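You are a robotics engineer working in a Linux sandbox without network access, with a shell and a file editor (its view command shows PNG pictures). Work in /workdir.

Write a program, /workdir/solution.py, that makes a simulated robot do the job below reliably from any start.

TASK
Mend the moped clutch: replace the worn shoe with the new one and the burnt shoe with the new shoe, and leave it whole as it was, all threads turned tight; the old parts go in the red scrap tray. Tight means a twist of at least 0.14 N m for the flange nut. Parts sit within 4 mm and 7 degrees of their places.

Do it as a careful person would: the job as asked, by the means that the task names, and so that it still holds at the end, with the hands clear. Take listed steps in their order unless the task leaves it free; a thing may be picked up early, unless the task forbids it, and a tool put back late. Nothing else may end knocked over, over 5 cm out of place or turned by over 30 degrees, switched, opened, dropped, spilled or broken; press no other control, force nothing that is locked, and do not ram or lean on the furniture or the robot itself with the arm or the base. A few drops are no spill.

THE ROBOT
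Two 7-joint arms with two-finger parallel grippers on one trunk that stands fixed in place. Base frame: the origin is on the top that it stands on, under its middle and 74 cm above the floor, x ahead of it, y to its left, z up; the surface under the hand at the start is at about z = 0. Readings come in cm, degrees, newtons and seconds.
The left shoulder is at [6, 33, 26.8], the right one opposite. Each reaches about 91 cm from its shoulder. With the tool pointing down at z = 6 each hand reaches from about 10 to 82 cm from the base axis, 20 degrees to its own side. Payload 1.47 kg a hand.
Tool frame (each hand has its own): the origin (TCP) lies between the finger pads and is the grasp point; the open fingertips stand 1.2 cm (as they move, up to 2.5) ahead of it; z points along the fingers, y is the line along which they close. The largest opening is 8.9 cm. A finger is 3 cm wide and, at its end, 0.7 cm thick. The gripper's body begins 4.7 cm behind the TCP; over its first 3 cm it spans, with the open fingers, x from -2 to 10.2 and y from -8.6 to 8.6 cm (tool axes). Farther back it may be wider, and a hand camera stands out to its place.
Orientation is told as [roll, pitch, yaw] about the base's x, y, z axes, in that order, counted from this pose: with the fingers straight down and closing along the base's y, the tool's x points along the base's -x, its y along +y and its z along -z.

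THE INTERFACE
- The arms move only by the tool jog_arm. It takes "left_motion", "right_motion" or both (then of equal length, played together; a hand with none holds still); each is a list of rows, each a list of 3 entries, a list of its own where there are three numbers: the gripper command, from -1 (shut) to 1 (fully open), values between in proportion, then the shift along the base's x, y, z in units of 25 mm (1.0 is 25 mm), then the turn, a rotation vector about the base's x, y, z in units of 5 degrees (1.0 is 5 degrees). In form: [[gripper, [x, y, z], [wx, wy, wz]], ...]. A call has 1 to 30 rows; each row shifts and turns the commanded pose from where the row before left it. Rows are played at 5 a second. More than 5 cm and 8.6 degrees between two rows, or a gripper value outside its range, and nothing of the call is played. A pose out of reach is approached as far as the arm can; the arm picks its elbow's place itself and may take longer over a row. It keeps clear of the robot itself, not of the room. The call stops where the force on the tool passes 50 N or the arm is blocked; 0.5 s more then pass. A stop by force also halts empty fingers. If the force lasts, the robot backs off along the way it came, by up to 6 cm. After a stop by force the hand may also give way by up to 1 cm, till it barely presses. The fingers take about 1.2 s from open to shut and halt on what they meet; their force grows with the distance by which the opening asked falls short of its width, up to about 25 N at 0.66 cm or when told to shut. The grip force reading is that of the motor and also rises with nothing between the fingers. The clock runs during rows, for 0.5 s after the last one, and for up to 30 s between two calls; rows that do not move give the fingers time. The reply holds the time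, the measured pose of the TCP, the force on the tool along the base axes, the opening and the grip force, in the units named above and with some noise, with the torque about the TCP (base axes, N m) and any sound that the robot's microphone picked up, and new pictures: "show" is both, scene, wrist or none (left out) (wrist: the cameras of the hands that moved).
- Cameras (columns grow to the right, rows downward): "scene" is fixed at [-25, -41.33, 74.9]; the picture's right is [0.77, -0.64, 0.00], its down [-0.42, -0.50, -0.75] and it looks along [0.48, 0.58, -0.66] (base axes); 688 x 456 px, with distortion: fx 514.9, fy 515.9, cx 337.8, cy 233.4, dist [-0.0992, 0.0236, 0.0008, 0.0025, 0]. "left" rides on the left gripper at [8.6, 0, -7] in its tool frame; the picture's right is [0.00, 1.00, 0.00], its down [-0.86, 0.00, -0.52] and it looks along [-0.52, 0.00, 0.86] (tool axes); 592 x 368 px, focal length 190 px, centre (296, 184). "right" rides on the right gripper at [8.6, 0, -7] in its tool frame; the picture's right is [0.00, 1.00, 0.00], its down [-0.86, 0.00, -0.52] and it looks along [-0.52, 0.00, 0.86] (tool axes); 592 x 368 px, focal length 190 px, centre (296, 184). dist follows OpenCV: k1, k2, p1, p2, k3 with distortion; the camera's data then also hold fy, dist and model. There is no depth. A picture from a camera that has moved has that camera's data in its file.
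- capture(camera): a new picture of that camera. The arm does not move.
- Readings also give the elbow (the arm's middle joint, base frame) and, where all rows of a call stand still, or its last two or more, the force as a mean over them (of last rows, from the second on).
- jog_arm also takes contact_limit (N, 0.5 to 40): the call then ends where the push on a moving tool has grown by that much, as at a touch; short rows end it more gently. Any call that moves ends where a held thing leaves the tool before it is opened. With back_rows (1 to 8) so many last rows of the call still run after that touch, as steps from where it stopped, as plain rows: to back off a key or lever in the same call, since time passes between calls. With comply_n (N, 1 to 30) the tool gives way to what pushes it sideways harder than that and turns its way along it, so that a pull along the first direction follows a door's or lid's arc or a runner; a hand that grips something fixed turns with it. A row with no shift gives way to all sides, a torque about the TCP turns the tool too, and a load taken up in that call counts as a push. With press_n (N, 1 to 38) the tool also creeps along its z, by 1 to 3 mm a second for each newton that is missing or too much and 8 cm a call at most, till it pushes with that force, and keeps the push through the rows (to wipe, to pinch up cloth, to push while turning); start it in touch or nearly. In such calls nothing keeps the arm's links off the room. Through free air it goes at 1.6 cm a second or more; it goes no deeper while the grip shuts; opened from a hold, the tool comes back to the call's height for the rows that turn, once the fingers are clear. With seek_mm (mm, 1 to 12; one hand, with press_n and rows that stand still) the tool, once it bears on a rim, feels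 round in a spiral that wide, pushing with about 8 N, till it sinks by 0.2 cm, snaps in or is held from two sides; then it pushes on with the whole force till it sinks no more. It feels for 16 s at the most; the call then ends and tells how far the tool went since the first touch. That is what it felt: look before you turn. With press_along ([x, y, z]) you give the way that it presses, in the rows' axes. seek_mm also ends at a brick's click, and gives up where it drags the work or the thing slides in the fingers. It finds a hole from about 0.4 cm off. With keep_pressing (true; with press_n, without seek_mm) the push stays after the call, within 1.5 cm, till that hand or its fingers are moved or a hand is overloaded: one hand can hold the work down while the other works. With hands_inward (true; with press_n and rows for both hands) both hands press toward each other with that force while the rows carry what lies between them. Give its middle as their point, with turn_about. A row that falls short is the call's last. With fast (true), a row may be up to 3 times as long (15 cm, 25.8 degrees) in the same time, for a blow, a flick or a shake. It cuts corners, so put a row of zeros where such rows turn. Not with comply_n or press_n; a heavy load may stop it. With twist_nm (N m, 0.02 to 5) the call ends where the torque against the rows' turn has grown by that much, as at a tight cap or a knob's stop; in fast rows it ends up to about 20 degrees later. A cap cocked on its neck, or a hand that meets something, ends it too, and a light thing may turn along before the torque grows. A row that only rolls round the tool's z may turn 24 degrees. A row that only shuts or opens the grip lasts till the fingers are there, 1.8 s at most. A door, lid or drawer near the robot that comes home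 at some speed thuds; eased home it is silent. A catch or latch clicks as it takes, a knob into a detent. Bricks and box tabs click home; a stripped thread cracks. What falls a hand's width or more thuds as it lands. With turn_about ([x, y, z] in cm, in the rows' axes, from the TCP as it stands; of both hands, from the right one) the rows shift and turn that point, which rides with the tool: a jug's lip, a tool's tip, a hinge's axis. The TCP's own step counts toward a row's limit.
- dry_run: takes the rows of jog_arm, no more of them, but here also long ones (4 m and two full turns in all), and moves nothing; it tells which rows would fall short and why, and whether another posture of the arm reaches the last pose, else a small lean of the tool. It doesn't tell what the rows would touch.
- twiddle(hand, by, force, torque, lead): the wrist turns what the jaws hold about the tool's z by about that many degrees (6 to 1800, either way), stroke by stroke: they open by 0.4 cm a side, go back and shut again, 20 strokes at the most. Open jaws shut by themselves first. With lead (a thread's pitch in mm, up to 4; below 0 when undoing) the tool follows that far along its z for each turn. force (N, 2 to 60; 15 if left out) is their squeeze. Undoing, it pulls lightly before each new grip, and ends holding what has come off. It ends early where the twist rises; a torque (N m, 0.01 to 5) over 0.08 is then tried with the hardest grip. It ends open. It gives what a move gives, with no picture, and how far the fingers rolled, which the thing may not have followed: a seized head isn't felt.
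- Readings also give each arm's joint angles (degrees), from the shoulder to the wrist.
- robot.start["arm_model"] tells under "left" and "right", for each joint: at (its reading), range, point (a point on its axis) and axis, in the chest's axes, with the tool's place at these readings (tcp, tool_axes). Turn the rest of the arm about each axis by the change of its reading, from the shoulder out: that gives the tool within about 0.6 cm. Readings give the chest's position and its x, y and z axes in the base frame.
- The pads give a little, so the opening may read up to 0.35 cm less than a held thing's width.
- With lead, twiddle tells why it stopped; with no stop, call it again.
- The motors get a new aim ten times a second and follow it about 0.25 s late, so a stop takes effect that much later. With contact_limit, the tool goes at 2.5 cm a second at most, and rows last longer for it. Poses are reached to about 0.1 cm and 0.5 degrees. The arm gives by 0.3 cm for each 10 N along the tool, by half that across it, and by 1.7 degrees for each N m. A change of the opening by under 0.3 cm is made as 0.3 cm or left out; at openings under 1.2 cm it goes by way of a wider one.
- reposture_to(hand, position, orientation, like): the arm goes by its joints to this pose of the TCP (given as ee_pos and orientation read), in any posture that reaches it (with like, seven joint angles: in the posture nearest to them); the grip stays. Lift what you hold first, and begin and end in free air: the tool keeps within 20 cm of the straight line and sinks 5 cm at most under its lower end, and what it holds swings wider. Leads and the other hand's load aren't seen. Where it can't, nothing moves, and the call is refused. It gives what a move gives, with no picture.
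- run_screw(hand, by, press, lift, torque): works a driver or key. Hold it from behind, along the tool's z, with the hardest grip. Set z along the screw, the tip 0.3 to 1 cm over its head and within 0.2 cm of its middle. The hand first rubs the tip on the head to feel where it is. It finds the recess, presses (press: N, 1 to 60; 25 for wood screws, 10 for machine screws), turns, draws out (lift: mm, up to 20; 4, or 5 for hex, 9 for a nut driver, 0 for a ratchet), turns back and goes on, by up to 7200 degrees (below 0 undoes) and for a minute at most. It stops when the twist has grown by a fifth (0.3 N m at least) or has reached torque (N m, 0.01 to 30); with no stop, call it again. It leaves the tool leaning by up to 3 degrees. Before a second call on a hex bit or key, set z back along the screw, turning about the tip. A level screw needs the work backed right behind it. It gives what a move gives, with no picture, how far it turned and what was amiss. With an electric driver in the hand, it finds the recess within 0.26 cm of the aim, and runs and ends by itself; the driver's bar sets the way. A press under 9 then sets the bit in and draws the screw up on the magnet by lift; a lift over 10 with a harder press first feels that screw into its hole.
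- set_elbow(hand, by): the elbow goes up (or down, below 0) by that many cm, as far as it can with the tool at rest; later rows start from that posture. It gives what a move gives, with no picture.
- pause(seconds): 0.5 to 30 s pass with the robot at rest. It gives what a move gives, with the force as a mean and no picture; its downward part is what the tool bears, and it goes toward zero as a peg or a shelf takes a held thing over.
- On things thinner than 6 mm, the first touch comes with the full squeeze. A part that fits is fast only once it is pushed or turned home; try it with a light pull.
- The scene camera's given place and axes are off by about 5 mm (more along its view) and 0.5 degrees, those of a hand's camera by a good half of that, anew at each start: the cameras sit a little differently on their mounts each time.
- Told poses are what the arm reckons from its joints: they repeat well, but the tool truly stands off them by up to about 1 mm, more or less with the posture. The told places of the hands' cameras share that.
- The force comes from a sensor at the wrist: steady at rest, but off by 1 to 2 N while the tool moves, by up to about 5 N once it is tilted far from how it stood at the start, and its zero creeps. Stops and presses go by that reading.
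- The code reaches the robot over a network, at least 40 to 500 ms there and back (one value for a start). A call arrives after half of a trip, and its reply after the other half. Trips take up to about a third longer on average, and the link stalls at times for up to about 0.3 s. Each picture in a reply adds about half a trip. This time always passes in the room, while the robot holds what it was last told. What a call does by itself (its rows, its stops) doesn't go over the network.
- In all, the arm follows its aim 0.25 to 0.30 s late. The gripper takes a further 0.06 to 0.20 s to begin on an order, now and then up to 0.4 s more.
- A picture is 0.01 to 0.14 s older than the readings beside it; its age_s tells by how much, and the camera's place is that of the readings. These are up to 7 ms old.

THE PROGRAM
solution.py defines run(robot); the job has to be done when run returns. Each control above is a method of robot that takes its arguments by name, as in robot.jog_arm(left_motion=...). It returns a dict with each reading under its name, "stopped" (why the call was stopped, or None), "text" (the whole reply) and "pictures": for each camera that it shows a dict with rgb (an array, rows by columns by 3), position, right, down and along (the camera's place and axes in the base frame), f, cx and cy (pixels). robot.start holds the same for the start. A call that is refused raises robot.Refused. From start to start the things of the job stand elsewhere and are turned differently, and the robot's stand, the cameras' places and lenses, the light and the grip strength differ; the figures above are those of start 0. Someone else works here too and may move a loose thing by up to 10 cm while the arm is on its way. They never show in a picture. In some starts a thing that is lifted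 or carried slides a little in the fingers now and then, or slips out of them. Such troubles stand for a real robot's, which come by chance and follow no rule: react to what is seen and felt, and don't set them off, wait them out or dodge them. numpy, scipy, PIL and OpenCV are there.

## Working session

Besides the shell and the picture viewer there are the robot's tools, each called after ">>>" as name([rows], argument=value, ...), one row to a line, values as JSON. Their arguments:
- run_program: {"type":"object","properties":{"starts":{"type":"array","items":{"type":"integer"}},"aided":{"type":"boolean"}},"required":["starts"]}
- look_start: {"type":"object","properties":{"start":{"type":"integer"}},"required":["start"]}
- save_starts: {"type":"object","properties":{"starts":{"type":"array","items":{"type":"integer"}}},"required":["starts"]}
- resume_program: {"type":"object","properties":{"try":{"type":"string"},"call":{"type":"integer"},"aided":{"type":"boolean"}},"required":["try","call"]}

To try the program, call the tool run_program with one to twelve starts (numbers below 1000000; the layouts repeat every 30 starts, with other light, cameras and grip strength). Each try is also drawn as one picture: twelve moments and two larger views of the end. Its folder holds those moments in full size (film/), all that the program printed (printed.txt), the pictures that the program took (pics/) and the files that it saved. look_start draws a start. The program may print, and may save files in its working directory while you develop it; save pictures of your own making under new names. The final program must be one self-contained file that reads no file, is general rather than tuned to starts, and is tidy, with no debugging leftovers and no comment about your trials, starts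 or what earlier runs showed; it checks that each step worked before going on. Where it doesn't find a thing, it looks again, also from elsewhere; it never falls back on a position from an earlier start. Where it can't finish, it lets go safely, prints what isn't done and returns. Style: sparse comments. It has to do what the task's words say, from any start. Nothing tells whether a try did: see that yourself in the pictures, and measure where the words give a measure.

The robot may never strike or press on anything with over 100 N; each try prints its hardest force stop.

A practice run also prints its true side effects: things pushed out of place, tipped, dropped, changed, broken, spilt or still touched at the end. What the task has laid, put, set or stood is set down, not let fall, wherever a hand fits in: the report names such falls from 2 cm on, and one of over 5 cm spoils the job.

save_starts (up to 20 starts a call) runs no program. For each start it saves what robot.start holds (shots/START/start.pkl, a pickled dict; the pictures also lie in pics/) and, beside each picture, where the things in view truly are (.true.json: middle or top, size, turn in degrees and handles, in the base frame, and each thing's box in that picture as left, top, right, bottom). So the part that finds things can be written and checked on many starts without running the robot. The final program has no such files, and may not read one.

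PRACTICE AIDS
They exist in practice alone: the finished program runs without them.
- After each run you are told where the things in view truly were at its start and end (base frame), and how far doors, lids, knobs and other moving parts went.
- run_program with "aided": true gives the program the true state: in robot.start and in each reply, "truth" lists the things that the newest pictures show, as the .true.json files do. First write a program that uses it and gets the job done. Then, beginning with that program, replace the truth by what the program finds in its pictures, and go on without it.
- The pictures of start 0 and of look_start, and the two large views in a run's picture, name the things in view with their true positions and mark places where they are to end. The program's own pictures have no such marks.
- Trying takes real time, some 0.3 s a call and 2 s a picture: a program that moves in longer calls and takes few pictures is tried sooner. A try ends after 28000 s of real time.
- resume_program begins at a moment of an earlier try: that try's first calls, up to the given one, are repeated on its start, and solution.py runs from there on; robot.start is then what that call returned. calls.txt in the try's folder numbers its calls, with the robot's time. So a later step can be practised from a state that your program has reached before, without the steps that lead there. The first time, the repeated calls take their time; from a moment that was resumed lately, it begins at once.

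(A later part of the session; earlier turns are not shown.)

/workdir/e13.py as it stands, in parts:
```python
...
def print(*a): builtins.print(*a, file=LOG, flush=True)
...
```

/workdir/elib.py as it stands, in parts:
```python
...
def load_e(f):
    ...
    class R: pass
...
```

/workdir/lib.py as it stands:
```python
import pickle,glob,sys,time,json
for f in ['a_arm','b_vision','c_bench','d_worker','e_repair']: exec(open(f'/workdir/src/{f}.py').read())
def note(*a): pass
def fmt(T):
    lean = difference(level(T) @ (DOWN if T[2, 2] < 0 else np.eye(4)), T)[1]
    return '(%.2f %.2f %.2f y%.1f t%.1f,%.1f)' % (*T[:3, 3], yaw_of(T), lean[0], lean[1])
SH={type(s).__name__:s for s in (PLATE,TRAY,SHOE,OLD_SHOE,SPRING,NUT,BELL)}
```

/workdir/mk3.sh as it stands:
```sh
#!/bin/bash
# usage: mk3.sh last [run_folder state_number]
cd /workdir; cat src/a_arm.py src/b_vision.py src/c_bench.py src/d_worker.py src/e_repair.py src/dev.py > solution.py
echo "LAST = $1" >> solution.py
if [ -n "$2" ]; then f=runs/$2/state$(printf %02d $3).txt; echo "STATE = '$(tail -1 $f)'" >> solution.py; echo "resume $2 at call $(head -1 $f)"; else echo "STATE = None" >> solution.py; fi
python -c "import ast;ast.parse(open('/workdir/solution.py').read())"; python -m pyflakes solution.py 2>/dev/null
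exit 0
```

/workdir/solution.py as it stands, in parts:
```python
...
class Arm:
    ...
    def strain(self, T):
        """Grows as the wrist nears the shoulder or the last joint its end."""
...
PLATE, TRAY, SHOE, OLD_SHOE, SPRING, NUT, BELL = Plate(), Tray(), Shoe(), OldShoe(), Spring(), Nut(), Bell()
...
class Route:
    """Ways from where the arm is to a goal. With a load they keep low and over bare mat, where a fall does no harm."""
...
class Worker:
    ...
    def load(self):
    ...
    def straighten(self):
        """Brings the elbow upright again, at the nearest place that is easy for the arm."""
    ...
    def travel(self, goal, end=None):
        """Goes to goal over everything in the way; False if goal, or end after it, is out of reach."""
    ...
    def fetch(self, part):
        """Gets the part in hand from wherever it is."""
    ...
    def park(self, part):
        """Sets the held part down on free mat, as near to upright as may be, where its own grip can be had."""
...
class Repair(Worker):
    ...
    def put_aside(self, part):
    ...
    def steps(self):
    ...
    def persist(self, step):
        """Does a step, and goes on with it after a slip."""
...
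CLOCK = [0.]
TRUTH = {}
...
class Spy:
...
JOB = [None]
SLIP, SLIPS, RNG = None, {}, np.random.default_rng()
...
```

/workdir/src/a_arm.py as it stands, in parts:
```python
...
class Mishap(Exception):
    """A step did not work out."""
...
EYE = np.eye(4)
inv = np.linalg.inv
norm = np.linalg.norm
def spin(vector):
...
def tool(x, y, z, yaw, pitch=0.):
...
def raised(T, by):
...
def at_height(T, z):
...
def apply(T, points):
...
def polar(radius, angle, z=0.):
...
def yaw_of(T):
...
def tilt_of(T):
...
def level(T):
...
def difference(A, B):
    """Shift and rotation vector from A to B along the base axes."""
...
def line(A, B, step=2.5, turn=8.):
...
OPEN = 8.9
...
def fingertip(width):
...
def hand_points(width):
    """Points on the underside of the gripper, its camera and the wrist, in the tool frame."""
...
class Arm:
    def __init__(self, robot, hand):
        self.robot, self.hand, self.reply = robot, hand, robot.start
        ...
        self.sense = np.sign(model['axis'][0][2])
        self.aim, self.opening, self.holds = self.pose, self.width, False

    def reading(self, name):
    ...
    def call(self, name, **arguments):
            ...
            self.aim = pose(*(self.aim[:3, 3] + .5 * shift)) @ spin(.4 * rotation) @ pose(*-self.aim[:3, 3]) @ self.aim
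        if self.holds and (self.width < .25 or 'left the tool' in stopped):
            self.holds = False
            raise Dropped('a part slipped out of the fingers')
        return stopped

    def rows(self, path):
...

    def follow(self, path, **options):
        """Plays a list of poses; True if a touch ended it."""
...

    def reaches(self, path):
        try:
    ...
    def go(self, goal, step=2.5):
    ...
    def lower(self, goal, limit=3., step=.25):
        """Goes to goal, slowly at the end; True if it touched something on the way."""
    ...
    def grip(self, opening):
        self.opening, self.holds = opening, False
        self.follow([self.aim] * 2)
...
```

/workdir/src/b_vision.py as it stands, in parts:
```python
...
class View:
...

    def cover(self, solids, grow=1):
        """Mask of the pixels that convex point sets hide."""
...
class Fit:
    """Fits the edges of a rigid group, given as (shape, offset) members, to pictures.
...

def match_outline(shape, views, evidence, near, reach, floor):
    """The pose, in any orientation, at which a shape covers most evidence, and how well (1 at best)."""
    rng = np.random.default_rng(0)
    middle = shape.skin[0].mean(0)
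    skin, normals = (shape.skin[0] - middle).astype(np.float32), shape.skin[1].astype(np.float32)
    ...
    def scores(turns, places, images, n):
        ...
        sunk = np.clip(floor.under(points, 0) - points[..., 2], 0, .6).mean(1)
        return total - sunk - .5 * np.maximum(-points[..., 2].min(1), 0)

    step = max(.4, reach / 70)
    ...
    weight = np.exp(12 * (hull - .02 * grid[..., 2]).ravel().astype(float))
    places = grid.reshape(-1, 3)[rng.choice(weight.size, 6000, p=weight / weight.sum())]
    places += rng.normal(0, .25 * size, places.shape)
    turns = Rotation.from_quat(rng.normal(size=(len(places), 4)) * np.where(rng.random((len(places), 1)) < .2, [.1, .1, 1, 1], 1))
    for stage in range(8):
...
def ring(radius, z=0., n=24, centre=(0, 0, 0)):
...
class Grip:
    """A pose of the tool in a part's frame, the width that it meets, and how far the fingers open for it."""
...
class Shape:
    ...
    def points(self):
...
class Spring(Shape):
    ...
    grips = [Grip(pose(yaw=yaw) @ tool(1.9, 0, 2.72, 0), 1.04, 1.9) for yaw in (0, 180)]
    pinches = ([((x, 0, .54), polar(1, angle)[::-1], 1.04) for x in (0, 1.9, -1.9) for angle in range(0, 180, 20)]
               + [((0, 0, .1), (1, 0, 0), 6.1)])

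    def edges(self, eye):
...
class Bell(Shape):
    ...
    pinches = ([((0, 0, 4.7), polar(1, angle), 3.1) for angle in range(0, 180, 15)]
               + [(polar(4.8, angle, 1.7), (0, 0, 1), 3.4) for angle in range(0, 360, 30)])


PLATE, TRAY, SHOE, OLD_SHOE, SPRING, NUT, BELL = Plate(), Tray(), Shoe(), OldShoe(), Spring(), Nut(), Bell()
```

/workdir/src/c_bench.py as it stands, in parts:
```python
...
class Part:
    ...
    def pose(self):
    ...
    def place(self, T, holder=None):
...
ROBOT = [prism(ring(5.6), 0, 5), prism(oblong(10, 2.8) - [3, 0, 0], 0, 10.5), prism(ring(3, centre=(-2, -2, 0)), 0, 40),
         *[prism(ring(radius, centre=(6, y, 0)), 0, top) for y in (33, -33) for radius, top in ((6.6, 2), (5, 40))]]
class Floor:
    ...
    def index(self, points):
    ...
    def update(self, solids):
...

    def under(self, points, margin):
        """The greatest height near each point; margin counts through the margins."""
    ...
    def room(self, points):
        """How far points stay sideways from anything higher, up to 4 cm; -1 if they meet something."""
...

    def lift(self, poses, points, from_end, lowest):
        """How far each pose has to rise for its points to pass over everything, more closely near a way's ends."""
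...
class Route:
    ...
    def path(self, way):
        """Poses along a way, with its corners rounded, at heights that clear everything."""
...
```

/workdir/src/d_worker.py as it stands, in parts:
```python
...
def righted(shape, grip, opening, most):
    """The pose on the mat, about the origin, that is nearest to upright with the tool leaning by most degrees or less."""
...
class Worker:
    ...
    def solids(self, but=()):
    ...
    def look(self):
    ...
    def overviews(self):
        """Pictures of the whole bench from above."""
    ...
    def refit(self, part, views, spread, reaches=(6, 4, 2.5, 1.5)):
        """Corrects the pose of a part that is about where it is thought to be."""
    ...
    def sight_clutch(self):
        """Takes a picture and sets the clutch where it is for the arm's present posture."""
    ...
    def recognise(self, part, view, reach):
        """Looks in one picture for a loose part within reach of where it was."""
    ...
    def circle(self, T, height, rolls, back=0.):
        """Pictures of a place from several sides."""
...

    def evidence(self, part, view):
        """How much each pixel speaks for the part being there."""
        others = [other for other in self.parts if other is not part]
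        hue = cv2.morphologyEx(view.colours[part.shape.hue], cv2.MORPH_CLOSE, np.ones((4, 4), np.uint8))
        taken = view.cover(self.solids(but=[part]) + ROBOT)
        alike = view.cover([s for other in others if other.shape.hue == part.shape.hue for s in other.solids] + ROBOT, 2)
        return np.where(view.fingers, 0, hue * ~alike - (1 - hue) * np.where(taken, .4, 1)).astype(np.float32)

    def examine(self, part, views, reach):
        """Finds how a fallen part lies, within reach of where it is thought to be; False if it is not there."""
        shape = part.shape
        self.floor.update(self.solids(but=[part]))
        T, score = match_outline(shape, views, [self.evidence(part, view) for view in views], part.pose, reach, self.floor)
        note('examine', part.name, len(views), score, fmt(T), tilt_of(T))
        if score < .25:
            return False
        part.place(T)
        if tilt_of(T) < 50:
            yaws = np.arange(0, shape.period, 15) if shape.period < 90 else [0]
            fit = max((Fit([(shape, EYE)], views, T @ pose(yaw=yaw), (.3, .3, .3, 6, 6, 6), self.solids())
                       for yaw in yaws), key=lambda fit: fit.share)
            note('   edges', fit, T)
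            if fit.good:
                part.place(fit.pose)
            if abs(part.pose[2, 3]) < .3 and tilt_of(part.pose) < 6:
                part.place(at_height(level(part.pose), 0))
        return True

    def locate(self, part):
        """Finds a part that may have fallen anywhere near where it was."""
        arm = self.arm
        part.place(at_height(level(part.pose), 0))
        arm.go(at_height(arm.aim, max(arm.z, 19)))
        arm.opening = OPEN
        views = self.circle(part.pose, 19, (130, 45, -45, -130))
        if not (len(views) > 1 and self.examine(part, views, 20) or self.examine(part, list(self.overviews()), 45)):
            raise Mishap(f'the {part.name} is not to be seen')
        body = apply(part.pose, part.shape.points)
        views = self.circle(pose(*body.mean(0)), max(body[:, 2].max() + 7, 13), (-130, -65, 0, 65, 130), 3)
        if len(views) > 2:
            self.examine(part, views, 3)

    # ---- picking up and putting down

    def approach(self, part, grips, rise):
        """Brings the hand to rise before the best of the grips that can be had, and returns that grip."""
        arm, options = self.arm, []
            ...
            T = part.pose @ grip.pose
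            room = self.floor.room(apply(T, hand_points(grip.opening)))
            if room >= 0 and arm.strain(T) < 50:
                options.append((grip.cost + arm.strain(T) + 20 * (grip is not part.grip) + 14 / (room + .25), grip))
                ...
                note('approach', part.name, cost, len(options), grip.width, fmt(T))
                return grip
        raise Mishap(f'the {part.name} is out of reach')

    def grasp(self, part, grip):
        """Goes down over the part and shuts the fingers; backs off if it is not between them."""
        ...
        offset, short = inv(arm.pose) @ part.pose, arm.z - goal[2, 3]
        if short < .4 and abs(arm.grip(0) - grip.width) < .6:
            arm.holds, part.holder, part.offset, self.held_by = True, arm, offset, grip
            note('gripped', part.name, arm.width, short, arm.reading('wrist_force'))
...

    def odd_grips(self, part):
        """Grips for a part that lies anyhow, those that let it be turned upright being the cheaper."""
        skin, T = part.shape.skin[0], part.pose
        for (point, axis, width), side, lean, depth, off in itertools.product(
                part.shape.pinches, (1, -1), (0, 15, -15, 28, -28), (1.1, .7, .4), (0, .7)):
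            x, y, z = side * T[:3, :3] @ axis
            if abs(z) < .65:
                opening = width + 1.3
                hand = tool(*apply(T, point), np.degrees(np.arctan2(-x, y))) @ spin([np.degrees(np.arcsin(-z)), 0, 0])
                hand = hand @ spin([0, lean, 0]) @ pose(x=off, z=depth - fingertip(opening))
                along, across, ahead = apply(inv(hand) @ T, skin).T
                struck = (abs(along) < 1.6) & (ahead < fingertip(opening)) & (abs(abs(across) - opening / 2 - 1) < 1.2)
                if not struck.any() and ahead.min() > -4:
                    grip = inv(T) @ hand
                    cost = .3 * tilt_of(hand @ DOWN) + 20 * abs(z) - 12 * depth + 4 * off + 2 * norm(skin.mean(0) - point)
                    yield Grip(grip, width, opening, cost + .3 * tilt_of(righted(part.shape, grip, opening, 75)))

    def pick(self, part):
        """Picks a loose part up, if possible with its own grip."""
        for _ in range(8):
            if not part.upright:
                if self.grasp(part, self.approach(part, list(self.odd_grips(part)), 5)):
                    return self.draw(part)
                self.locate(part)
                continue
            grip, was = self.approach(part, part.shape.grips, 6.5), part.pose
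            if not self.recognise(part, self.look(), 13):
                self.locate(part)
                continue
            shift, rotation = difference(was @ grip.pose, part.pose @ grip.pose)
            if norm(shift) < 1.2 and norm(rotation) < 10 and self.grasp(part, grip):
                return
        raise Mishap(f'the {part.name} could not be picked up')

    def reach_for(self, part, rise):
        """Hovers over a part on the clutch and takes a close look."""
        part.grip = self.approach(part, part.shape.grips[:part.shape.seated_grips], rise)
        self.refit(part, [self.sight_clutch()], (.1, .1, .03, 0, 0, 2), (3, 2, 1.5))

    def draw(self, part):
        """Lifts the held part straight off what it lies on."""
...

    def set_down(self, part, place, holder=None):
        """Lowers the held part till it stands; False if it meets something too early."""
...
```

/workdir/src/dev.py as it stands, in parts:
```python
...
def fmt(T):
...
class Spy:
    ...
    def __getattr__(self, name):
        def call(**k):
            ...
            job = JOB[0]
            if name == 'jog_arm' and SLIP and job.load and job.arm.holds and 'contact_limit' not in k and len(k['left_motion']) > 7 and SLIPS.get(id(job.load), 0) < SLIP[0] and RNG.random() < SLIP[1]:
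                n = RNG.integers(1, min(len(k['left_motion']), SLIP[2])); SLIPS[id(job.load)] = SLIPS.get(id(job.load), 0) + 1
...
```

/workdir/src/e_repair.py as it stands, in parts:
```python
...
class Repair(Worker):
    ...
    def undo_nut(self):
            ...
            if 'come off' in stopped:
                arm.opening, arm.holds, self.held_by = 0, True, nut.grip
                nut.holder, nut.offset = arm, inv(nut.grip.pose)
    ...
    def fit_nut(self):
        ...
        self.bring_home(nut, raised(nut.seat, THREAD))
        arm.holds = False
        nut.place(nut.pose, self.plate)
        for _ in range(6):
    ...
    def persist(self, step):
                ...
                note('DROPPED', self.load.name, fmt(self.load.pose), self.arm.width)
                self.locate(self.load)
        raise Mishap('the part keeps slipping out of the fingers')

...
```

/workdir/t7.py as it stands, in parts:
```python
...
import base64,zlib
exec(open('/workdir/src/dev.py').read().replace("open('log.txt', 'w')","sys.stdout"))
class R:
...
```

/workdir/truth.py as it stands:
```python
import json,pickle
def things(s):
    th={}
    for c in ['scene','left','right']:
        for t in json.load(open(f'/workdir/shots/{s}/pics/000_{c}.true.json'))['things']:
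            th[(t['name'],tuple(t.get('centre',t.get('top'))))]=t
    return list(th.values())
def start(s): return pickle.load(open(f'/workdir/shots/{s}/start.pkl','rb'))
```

View /workdir/v/m.png

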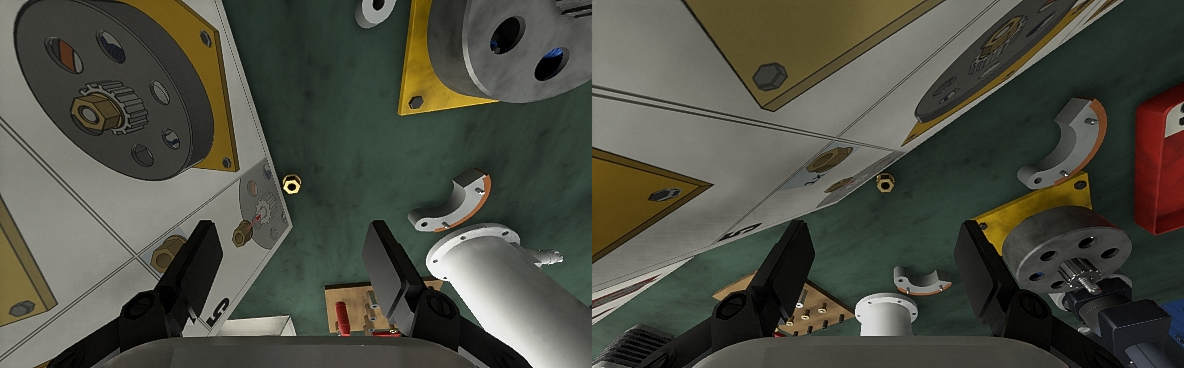

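```bash
cd /workdir && python -c "
from truth import start
m=start(27)['arm_model']['left']
print(m['range']); print(m['point']); print(m['axis']); print(m['at'], m['tcp'])"; cat runs/029_start5/printed.txt | head; python - <<'EOF'
exec(open('/workdir/elib.py').read())
ims=[]
for f,k in (('runs/029_start5/e109.pkl',1),('runs/029_start24/e104.pkl',2)):
    job,part,views,d=load_e(f); ims.append(views[k].rgb[:,:,::-1].astype(np.uint8))
cv2.imwrite('/workdir/v/m.png',np.hstack(ims))
EOF
```

```text
[[-175.0, 175.0], [-116.0, 118.0], [-175.0, 175.0], [-3.0, 181.0], [-175.0, 175.0], [-95.0, 178.0], [-175.0, 175.0]]
[[6.0, 33.0, 0.0], [6.0, 33.0, 0.0], [0.3, 37.71, 28.36], [4.92, 35.56, 29.64], [36.38, 20.16, 27.19], [36.38, 20.16, 27.19], [43.15, 16.72, 17.48]]
[[0.0, 0.0, -1.0], [0.6367, 0.7711, 0.0], [0.1945, -0.1606, -0.9677], [0.4349, 0.8984, -0.0617], [-0.8541, 0.4332, 0.2878], [0.4524, 0.8918, 0.0], [0.0005, -0.0003, 1.0]]
[39.55, -14.61, -14.15, 120.94, -3.69, 73.3, -153.09] [43.15, 16.73, 2.5]
FAILED Mishap('the bell is out of reach')
```

View /workdir/v/m.png

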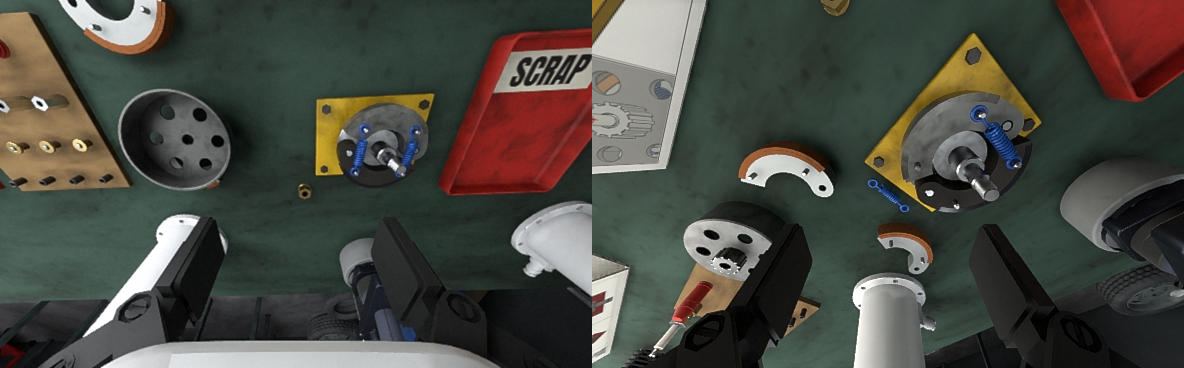

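```bash
cd /workdir && cp -r src old/src_v3 && python - <<'EOF'
def sub(f,a,b):
    s=open(f).read(); assert s.count(a)==1,(f,a,s.count(a)); open(f,'w').write(s.replace(a,b))
def between(f,a,b,new):
    s=open(f).read(); i=s.index(a); j=s.index(b,i); open(f,'w').write(s[:i]+new+s[j:])
A,B,C,D,E=['/workdir/src/%s.py'%n for n in ('a_arm','b_vision','c_bench','d_worker','e_repair')]
# arm
sub(A,"self.aim, self.opening, self.holds = self.pose, self.width, False","self.aim, self.opening, self.held_width = self.pose, self.width, 0")
sub(A,"""        if self.holds and (self.width < .25 or 'left the tool' in stopped):
            self.holds = False""","""        if self.held_width and (self.width < min(.25, self.held_width / 2) or 'left the tool' in stopped):
            self.held_width = 0""")
sub(A,"self.opening, self.holds = opening, False","self.opening, self.held_width = opening, 0")
between(A,"    def follow(","    def reaches(",'''    def play(self, path, **options):
        rows, self.aim = self.rows(path), path[-1]
        return self.call('jog_arm', **rows, **options)

    def follow(self, path, **options):
        """Plays a list of poses; True if a touch ended it."""
        for part in (path[k:k + 30] for k in range(0, len(path), 30)):
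            for _ in range(3):
                stopped = self.play(part, **options)
                if stopped and 'contact_limit' in options:
                    return True
                shift, rotation = map(norm, difference(self.pose, part[-1]))
                there = options or (shift < 1 and rotation < 4)
                if there or stopped or shift > 4:
                    break
                note('   lag', shift, rotation, self.reply['text'][:200], self.reading('joint angles'))
                part = line(self.aim, part[-1], .7, 3)
            if stopped or not there:
                raise Mishap(f'the arm did not get to its place ({stopped})')
        return False

''')
# vision
between(B,"def match_outline(","    rng = np.random.default_rng(0)\n    middle",'''def match_outline(shape, views, evidence, near, reach, floor, upright):
    """The pose, roughly upright or not, at which a shape covers most evidence, and how well (about 1 at best)."""
''')
sub(B,"""        return total - sunk - .5 * np.maximum(-points[..., 2].min(1), 0)
""","""        afloat = np.maximum((points[..., 2] - floor.under(points, 1)).min(1) - .3, 0)
        return total - sunk - .1 * afloat - .5 * np.maximum(-points[..., 2].min(1), 0) - ((R[:, 2, 2] > .7) != upright)
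""")
sub(B,"""    places = grid.reshape(-1, 3)[rng.choice(weight.size, 6000, p=weight / weight.sum())]""","""    places = grid.reshape(-1, 3)[rng.choice(weight.size, 2500 if upright else 5000, p=weight / weight.sum())]""")
sub(B,"""np.where(rng.random((len(places), 1)) < .2, [.1, .1, 1, 1], 1))""","""([.15, .15, 1, 1] if upright else [1, 1, .6, .6]))""")
sub(B,"""    pinches = ([((x, 0, .54), polar(1, angle)[::-1], 1.04) for x in (0, 1.9, -1.9) for angle in range(0, 180, 20)]
               + [((0, 0, .1), (1, 0, 0), 6.1)])
""","""    pinches = [((x, 0, .54), polar(1, angle)[::-1], 1.04) for x in (0, 1.5, -1.5) for angle in range(0, 180, 15)]
""")
sub(B,"""               + [(polar(4.8, angle, 1.7), (0, 0, 1), 3.4) for angle in range(0, 360, 30)])""","""               + [(polar(4.8, angle, 1.7), (0, 0, 1), 3.4) for angle in range(0, 360, 30)]
               + [(polar(5.45, angle, 1.1), polar(1, angle), .5) for angle in range(0, 360, 30)])""")
sub(B,"""    def cover(self""","""    def ground(self, z):
        \"\"\"The point at height z that each pixel looks at.\"\"\"
        pixels = (np.indices(self.size).T - self.centre) / self.focal
        rays = np.dstack([pixels, np.ones(pixels.shape[:2])]) @ self.camera[:3, :3].T
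        return self.camera[:3, 3] + rays * (z - self.camera[2, 3]) / np.minimum(rays[..., 2:], -1e-3)

    def cover(self""")
# bench
sub(C,"""    def under(self""","""    def unknown(self, view):
        \"\"\"Mask of the pixels that look at a hill.\"\"\"
        cells = {z: self.index(view.ground(z)) for z in (0, 2, 4, 6, 9)}
        return np.any([self.hills[cell[..., 0], cell[..., 1]] > z for z, cell in cells.items()], 0)

    def under(self""")
# worker
between(D,"    def evidence(","    # ---- picking up",'''    def evidence(self, part, view):
        """How much each pixel speaks for the part being there."""
        shape, others = part.shape, [other for other in self.parts if other is not part]
        hue = cv2.morphologyEx(view.colours[shape.hue], cv2.MORPH_CLOSE, np.ones((4, 4), np.uint8))
        known, unknown = view.cover(self.solids(but=[part]) + ROBOT), self.floor.unknown(view)
        alike = view.cover([s for other in others if other.shape.hue == shape.hue for s in other.solids] + ROBOT, 2)
        sure = np.select([alike, unknown, known], [0, .15 if shape.hue == 'plain' else .5, .7], 1)
        return np.where(view.fingers, 0, hue * sure - (1 - hue) * np.where(known | unknown, .4, 1)).astype(np.float32)

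    def examine(self, part, views, reach):
        """Finds how a fallen part lies, within reach of where it is thought to be; False if it is not there."""
        shape = part.shape
        self.floor.update(self.solids(but=[part]))
        match = partial(match_outline, shape, views, [self.evidence(part, view) for view in views], part.pose, reach, self.floor)
        T, score = match(True)
        hiding = self.solids(but=[part]) + [apply(T, solid) for solid in shape.solids]
        fit = max((Fit([(shape, EYE)], views, T @ pose(yaw=yaw), (.3, .3, .3, 6, 6, 6), hiding)
                   for yaw in ((0, 20, 40) if shape.period == 60 else [0])), key=lambda fit: fit.share)
        note('examine', part.name, len(views), score, fmt(T), fit, T)
        if fit.good:
            T = at_height(level(fit.pose), 0) if abs(fit.pose[2, 3]) < .25 and tilt_of(fit.pose) < 6 else fit.pose
        if fit.share < .85 or T[2, 3] != 0:
            other, rival = match(False)
            note('   rival', rival, fmt(other), tilt_of(other))
            if rival > score + .4 * (fit.share - .75):
                T, score = other, rival
        if score > .25:
            part.place(T)
        return score > .25

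    def locate(self, part):
        """Finds a part that may have fallen anywhere near where it was."""
        arm = self.arm
        part.place(at_height(level(part.pose), 0))
        arm.go(at_height(arm.aim, max(arm.z, 19)))
        arm.opening = OPEN
        views = self.circle(part.pose, 19, (130, 45, -45, -130))
        if not (len(views) > 1 and self.examine(part, views, 22) or self.examine(part, list(self.overviews()), 45)):
            raise Mishap(f'the {part.name} is not to be seen')
        if not part.upright or part.shape is NUT:
            body = apply(part.pose, part.shape.points)
            views = self.circle(pose(*body.mean(0)), max(body[:, 2].max() + 7, 13), (-130, -65, 0, 65, 130), 3)
            if len(views) > 2:
                self.examine(part, views, 3)

''')
sub(D,'''that can be had, and returns that grip."""''','''that can be had, and returns that grip, if any."""''')
sub(D,'''            room = self.floor.room(apply(T, hand_points(grip.opening)))
''','''            room = self.floor.room(apply(T, np.vstack([hand_points(grip.opening), hand_points(grip.width)])))
''')
sub(D,'''                return grip
        raise Mishap(f'the {part.name} is out of reach')
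''','''                return grip
        return None
''')
sub(D,'''        if short < .4 and abs(arm.grip(0) - grip.width) < .6:
            arm.holds, part.holder, part.offset, self.held_by = True, arm, offset, grip''','''        if short < .4 and abs(arm.grip(0) - grip.width) < .6 and arm.width > .1:
            arm.held_width, part.holder, part.offset, self.held_by = arm.width, arm, offset, grip''')
between(D,"    def odd_grips(","    def draw(",'''    def odd_grips(self, part):
        """Grips for a part that lies anyhow, those that let it be turned upright being the cheaper."""
        (skin, normals), T = part.shape.skin, part.pose
        middle, skin = skin.mean(0), skin[normals[:, 2] > -.9]
        for (point, axis, width), side, lean, depth, off in itertools.product(
                part.shape.pinches, (1, -1), (0, 15, -15, 28, -28, 45, -45), (1.1, .7, .4), (0, .7, -.7)):
            x, y, z = side * T[:3, :3] @ axis
            if abs(z) < .65:
                opening = max(width + 1.3, 2.2)
                hand = tool(*apply(T, point), np.degrees(np.arctan2(-x, y))) @ spin([np.degrees(np.arcsin(-z)), 0, 0])
                hand = hand @ spin([0, lean, 0]) @ pose(x=off, z=depth - fingertip(width))
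                along, across, ahead = apply(inv(hand) @ T, skin).T
                struck = (abs(along) < 1.6) & (ahead < fingertip(width)) & (abs(abs(across) - opening / 2 - 1) < 1.2)
                if not struck.any() and ahead.min() > -4 and self.floor.room(apply(hand, hand_points(width))) >= 0:
                    grip = inv(T) @ hand
                    cost = .2 * abs(lean) + 35 * abs(z) - 12 * depth + 4 * abs(off) + 2 * norm(middle - point)
                    yield Grip(grip, width, opening, cost + .3 * tilt_of(righted(part.shape, grip, opening, 75)))

    def drag(self, part):
        """Draws a part that leaves no room for the fingers out into the open, by pressing on it."""
        arm, skin = self.arm, apply(part.pose, part.shape.skin[0])
        top = skin[np.argmax(skin[:, 2] - .2 * norm(skin[:, :2] - skin.mean(0)[:2], axis=1))]
        presses = [Grip(inv(part.pose) @ tool(*top, yaw, lean) @ pose(z=-fingertip(0) - .03 * abs(lean)), 0, 0, abs(lean))
                   for yaw in range(0, 360, 30) for lean in (0, 15, -15, 30, -30)]
        press = self.approach(part, presses, 5)
        if not press:
            raise Mishap(f'the {part.name} is out of reach')
        goal = part.pose @ press.pose
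        moving = np.vstack([skin, apply(goal, hand_points(0))])
        shift = min(ring(3.5), key=lambda shift: self.floor.crowding(moving, shift))
        arm.follow(line(arm.aim, raised(goal, 1.5), .8), contact_limit=4)
        arm.lower(raised(goal, -.8), 2.5)
        arm.play(line(arm.aim, pose(*shift) @ arm.aim, .3), press_n=3, press_along=[0, 0, -1])
        note('dragged', part.name, shift, fmt(goal), fmt(arm.pose), arm.reply['stopped'])
        arm.go(raised(arm.aim, 3), .6)

    def pick(self, part):
        """Picks a loose part up, if possible with its own grip."""
        for _ in range(8):
            grip, was = part.upright and self.approach(part, part.shape.grips, 6.5), part.pose
            if grip and self.recognise(part, self.look(), 13):
                shift, rotation = difference(was @ grip.pose, part.pose @ grip.pose)
                if norm(shift) < 1.2 and norm(rotation) < 10 and self.grasp(part, grip):
                    return
                continue
            if not grip:
                self.floor.update(self.solids(but=[part]))
                grip = self.approach(part, list(self.odd_grips(part)), 5)
                if not grip:
                    self.drag(part)
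                elif self.grasp(part, grip):
                    return self.draw(part)
            self.locate(part)
        raise Mishap(f'the {part.name} could not be picked up')

    def reach_for(self, part, rise):
        """Hovers over a part on the clutch and takes a close look."""
        part.grip = self.approach(part, part.shape.grips[:part.shape.seated_grips], rise)
        if not part.grip:
            raise Mishap(f'the {part.name} is out of reach')
        self.refit(part, [self.sight_clutch()], (.1, .1, .03, 0, 0, 2), (3, 2, 1.5))

''')
sub(C,"""    def lift(self""","""    def crowding(self, points, shift):
        \"\"\"Grows with what points would meet while they shift, and with what stands round them at the end.\"\"\"
        met = sum(np.clip(self.under(points + shift * part, 0) - points[:, 2], 0, 1).mean() for part in (.25, .5, .75, 1))
        return 5 * met + np.clip(self.under(points + shift, slice(None)) - points[:, 2], 0, 1).mean()

    def lift(self""")
sub(E,"arm.opening, arm.holds, self.held_by = 0, True, nut.grip","arm.opening, arm.held_width, self.held_by = 0, arm.width, nut.grip")
sub(E,"        arm.holds = False\n","        arm.held_width = 0\n")
sub(E,"""                self.locate(self.load)
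""","""                self.let_go()
""")
sub(D,"""    def set_down(self""","""    def let_go(self):
        \"\"\"After a slip: lowers what may still hang in the fingers, and finds the part.\"\"\"
        arm, part = self.arm, self.load
        part.place(part.pose)
        width = arm.grip(0)
        if width > .15:
            arm.lower(at_height(arm.aim, 3), 3, .4)
            arm.grip(min(width + 1.5, OPEN))
        self.locate(part)

    def set_down(self""")
F='/workdir/src/dev.py'
s=open(F).read().replace("job.arm.holds","job.arm.held_width").replace("'holds'","'held_width'"); open(F,'w').write(s)
EOF
cat > t9.py <<'EOF'
exec(open('/workdir/elib.py').read())
def note(*a): print('    ',*[('%s %.2f n%d'%(x.good,x.share,x.count) if isinstance(x,Fit) else round(x,2) if isinstance(x,float) else x) for x in a if not isinstance(x,np.ndarray)])
for f in sys.argv[1:]:
    job,part,views,d=load_e(f); t=time.time(); ok=job.examine(part,views,d['reach'])
    mid = apply(part.pose, (part.shape.points.min(0) + part.shape.points.max(0)) / 2)
    true=[t for t in d['truth'] or [] if part.name in t['name'] and 'centre' in t]; true=min(true,key=lambda t:norm(mid-t['centre'])) if true else None
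    print(f[5:],part.name,ok,mid.round(1),'yaw %.0f tilt %.0f'%(yaw_of(part.pose),tilt_of(part.pose)),'TRUE',true and (true['centre'],true['yaw'],true.get('tilt')),'%.0fs'%(time.time()-t))
EOF
python t9.py runs/029_start27/e057.pkl runs/029_start5/e109.pkl runs/029_start13/e213.pkl runs/029_start13/e232.pkl runs/029_start24/e089.pkl runs/029_start24/e104.pkl runs/029_start13/e434.pkl
```

```text
     examine nut 4 0.99 (31.17 16.25 0.18 y138.4 t-4.0,9.5) True 0.97 n159
029_start27/e057.pkl nut True [31.3 16.3  0.6] yaw 128 tilt 0 TRUE ([31.4, 16.2, 0.7], -149.0, 0) 2s
     examine bell 4 0.73 (26.02 26.79 1.95 y-149.3 t4.0,0.3) False 0.47 n317
        rival 0.75 (26.17 26.88 5.17 y140.6 t-0.6,6.0) 173.95
029_start5/e109.pkl bell True [25.9 26.9  2.7] yaw 141 tilt 174 TRUE ([26.0, 26.4, 2.7], 82.0, 169) 4s
     examine burnt shoe 4 0.94 (12.22 9.49 1.40 y-59.3 t3.8,5.5) True 0.73 n381
        rival 0.97 (13.12 9.69 4.01 y-104.5 t-4.3,25.8) 153.83
029_start13/e213.pkl burnt shoe True [14.2  9.4  1.9] yaw -104 tilt 154 TRUE ([14.0, 9.3, 1.5], 79.0, 161) 4s
     examine burnt shoe 5 0.95 (12.11 9.37 1.88 y-57.0 t5.8,18.0) True 0.67 n433
        rival 0.97 (12.56 9.37 3.55 y-100.6 t4.0,13.7) 165.7
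029_start13/e232.pkl burnt shoe True [14.1  9.4  1.7] yaw -101 tilt 166 TRUE ([14.0, 9.3, 1.5], 79.0, 161) 5s
     examine spring 4 0.99 (19.97 16.49 0.58 y-2.0 t0.8,5.0) True 0.81 n232
        rival 1.05 (20.02 16.48 1.36 y176.6 t-0.3,-0.9) 179.09
029_start24/e089.pkl spring True [20.  16.5  0.8] yaw 177 tilt 179 TRUE ([19.9, 16.5, 0.5], 177.0, 180) 4s
     examine spring 5 0.83 (19.97 16.68 0.57 y-3.2 t30.9,-0.3) True 0.82 n294
        rival 1.0 (20.01 16.47 1.23 y-3.4 t1.7,0.2) 178.24
029_start24/e104.pkl spring True [20.  16.5  0.7] yaw -3 tilt 178 TRUE ([19.9, 16.5, 0.5], 177.0, 180) 4s
     examine spring 4 1.11 (25.46 19.31 0.35 y175.8 t-1.2,1.9) True 0.86 n249
        rival 1.03 (25.39 19.20 1.07 y174.3 t15.7,1.1) 164.31
029_start13/e434.pkl spring True [25.5 19.3  0.4] yaw 175 tilt 7 TRUE ([25.3, 19.3, 0.5], 175.0, 0) 4s
```

```bash
cd /workdir && cat > ed.py <<'EOF'
def sub(f,a,b):
    s=open(f).read(); assert s.count(a)==1,(f,a,s.count(a)); open(f,'w').write(s.replace(a,b))
def between(f,a,b,new):
    s=open(f).read(); i=s.index(a); j=s.index(b,i); open(f,'w').write(s[:i]+new+s[j:])
A,B,C,D,E=['/workdir/src/%s.py'%n for n in ('a_arm','b_vision','c_bench','d_worker','e_repair')]
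EOF
python - <<'EOF'
exec(open('/workdir/ed.py').read())
sub(D,"""            T = at_height(level(fit.pose), 0) if abs(fit.pose[2, 3]) < .25 and tilt_of(fit.pose) < 6 else fit.pose
""","""            flat = abs(apply(fit.pose, shape.points)[:, 2] - shape.points[:, 2]).max() < .35
            T = at_height(level(fit.pose), 0) if flat else fit.pose
""")
sub(D,"""                T, score = other, rival
""","""                body = apply(other, shape.points)
                T, score = raised(other, -np.clip((body[:, 2] - self.floor.under(body, 0)).min(), 0, .4)), rival
""")
EOF
cat > xdrill.py <<'EOF'

def truth_of(job, part):
    mid = apply(part.pose, (part.shape.points.min(0) + part.shape.points.max(0)) / 2)
    true = [t for t in TRUTH.get('t') or [] if part.name in t['name'] and 'centre' in t]
    true = min(true, key=lambda t: norm(mid - t['centre'])) if true else None
    return true and (true['centre'], true['yaw'], true.get('tilt'))
def run(robot):
    robot = Spy(robot); t0 = time.time()
    job = JOB[0] = Repair(robot); arm = job.arm
    for k, (name, step) in enumerate(job.steps()):
        if k <= DRILL_AFTER:
            job.persist(step)
    parts = dict(nut=[job.nut], bell=[job.bell], spring=job.springs, shoe=job.new)
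    for shoe in job.new: shoe.grip = SHOE.grips[0]
    pool, tally = [p for n in DRILL for p in parts[n]], []
    while time.time() - t0 < REAL and pool:
        part = pool[RNG.integers(len(pool))]
        try:
            job.fetch(part)
            if job.held_by not in part.shape.grips:
                job.park(part); job.put_aside(part); continue
            for _ in range(20):
                near = RNG.random() < NEAR
                place = job.plate.pose[:3, 3] + polar(RNG.uniform(2, 8) if near else RNG.uniform(13, 17), RNG.uniform(-70, 130))
                T = pose(*place[:2], 0, yaw_of(part.pose) + RNG.uniform(-40, 40)) @ spin([0, 0, 0] if near else [RNG.uniform(-45, 45), RNG.uniform(-45, 45), 0]) @ inv(part.offset)
                job.floor.update(job.solids(but=[arm]))
                T = raised(T, job.floor.lift(T[None], Route(arm, job.floor, part, T).points, np.array([9]), 3.3)[0] + RNG.uniform(0, 1.5))
                if T[2, 3] < 22 and arm.strain(T) < 5 and job.travel(T): break
            note('===== DRILL', part.name, near, fmt(part.pose)); t1 = CLOCK[0]
            part.place(part.pose); arm.grip(arm.width + 1.2); arm.follow([arm.aim] * 5)
            job.locate(part)
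            first = (round(tilt_of(part.pose)), round(part.pose[2, 3], 1))
            job.persist(partial(job.put_aside, part))
            job.circle(part.pose, 15, (0,))
            tally.append((part.name, first, 'ok', truth_of(job, part), round(CLOCK[0] - t1)))
        except Exception as e:
            note('FAILED', repr(e), [(f.name, f.lineno) for f in traceback.extract_tb(e.__traceback__)][1:])
            tally.append((part.name, repr(e))); pool = [p for p in pool if p is not part]
            try:
                if job.load: job.load.place(at_height(job.load.pose, 0))
                arm.grip(min(arm.width + 2, OPEN)); arm.go(at_height(arm.aim, 22)); job.straighten()
            except Exception as e:
                note('GIVEN UP', repr(e)); break
        note('RESULT', tally[-1])
    note('END')
EOF
./mk3.sh 99; cat xdrill.py >> solution.py; echo "DRILL_AFTER, DRILL, REAL, NEAR = 5, ['nut','bell','bell','spring','shoe'], 1300, .8" >> solution.py; python -m pyflakes solution.py
```

```text
python3.13: No module named pyflakes
```

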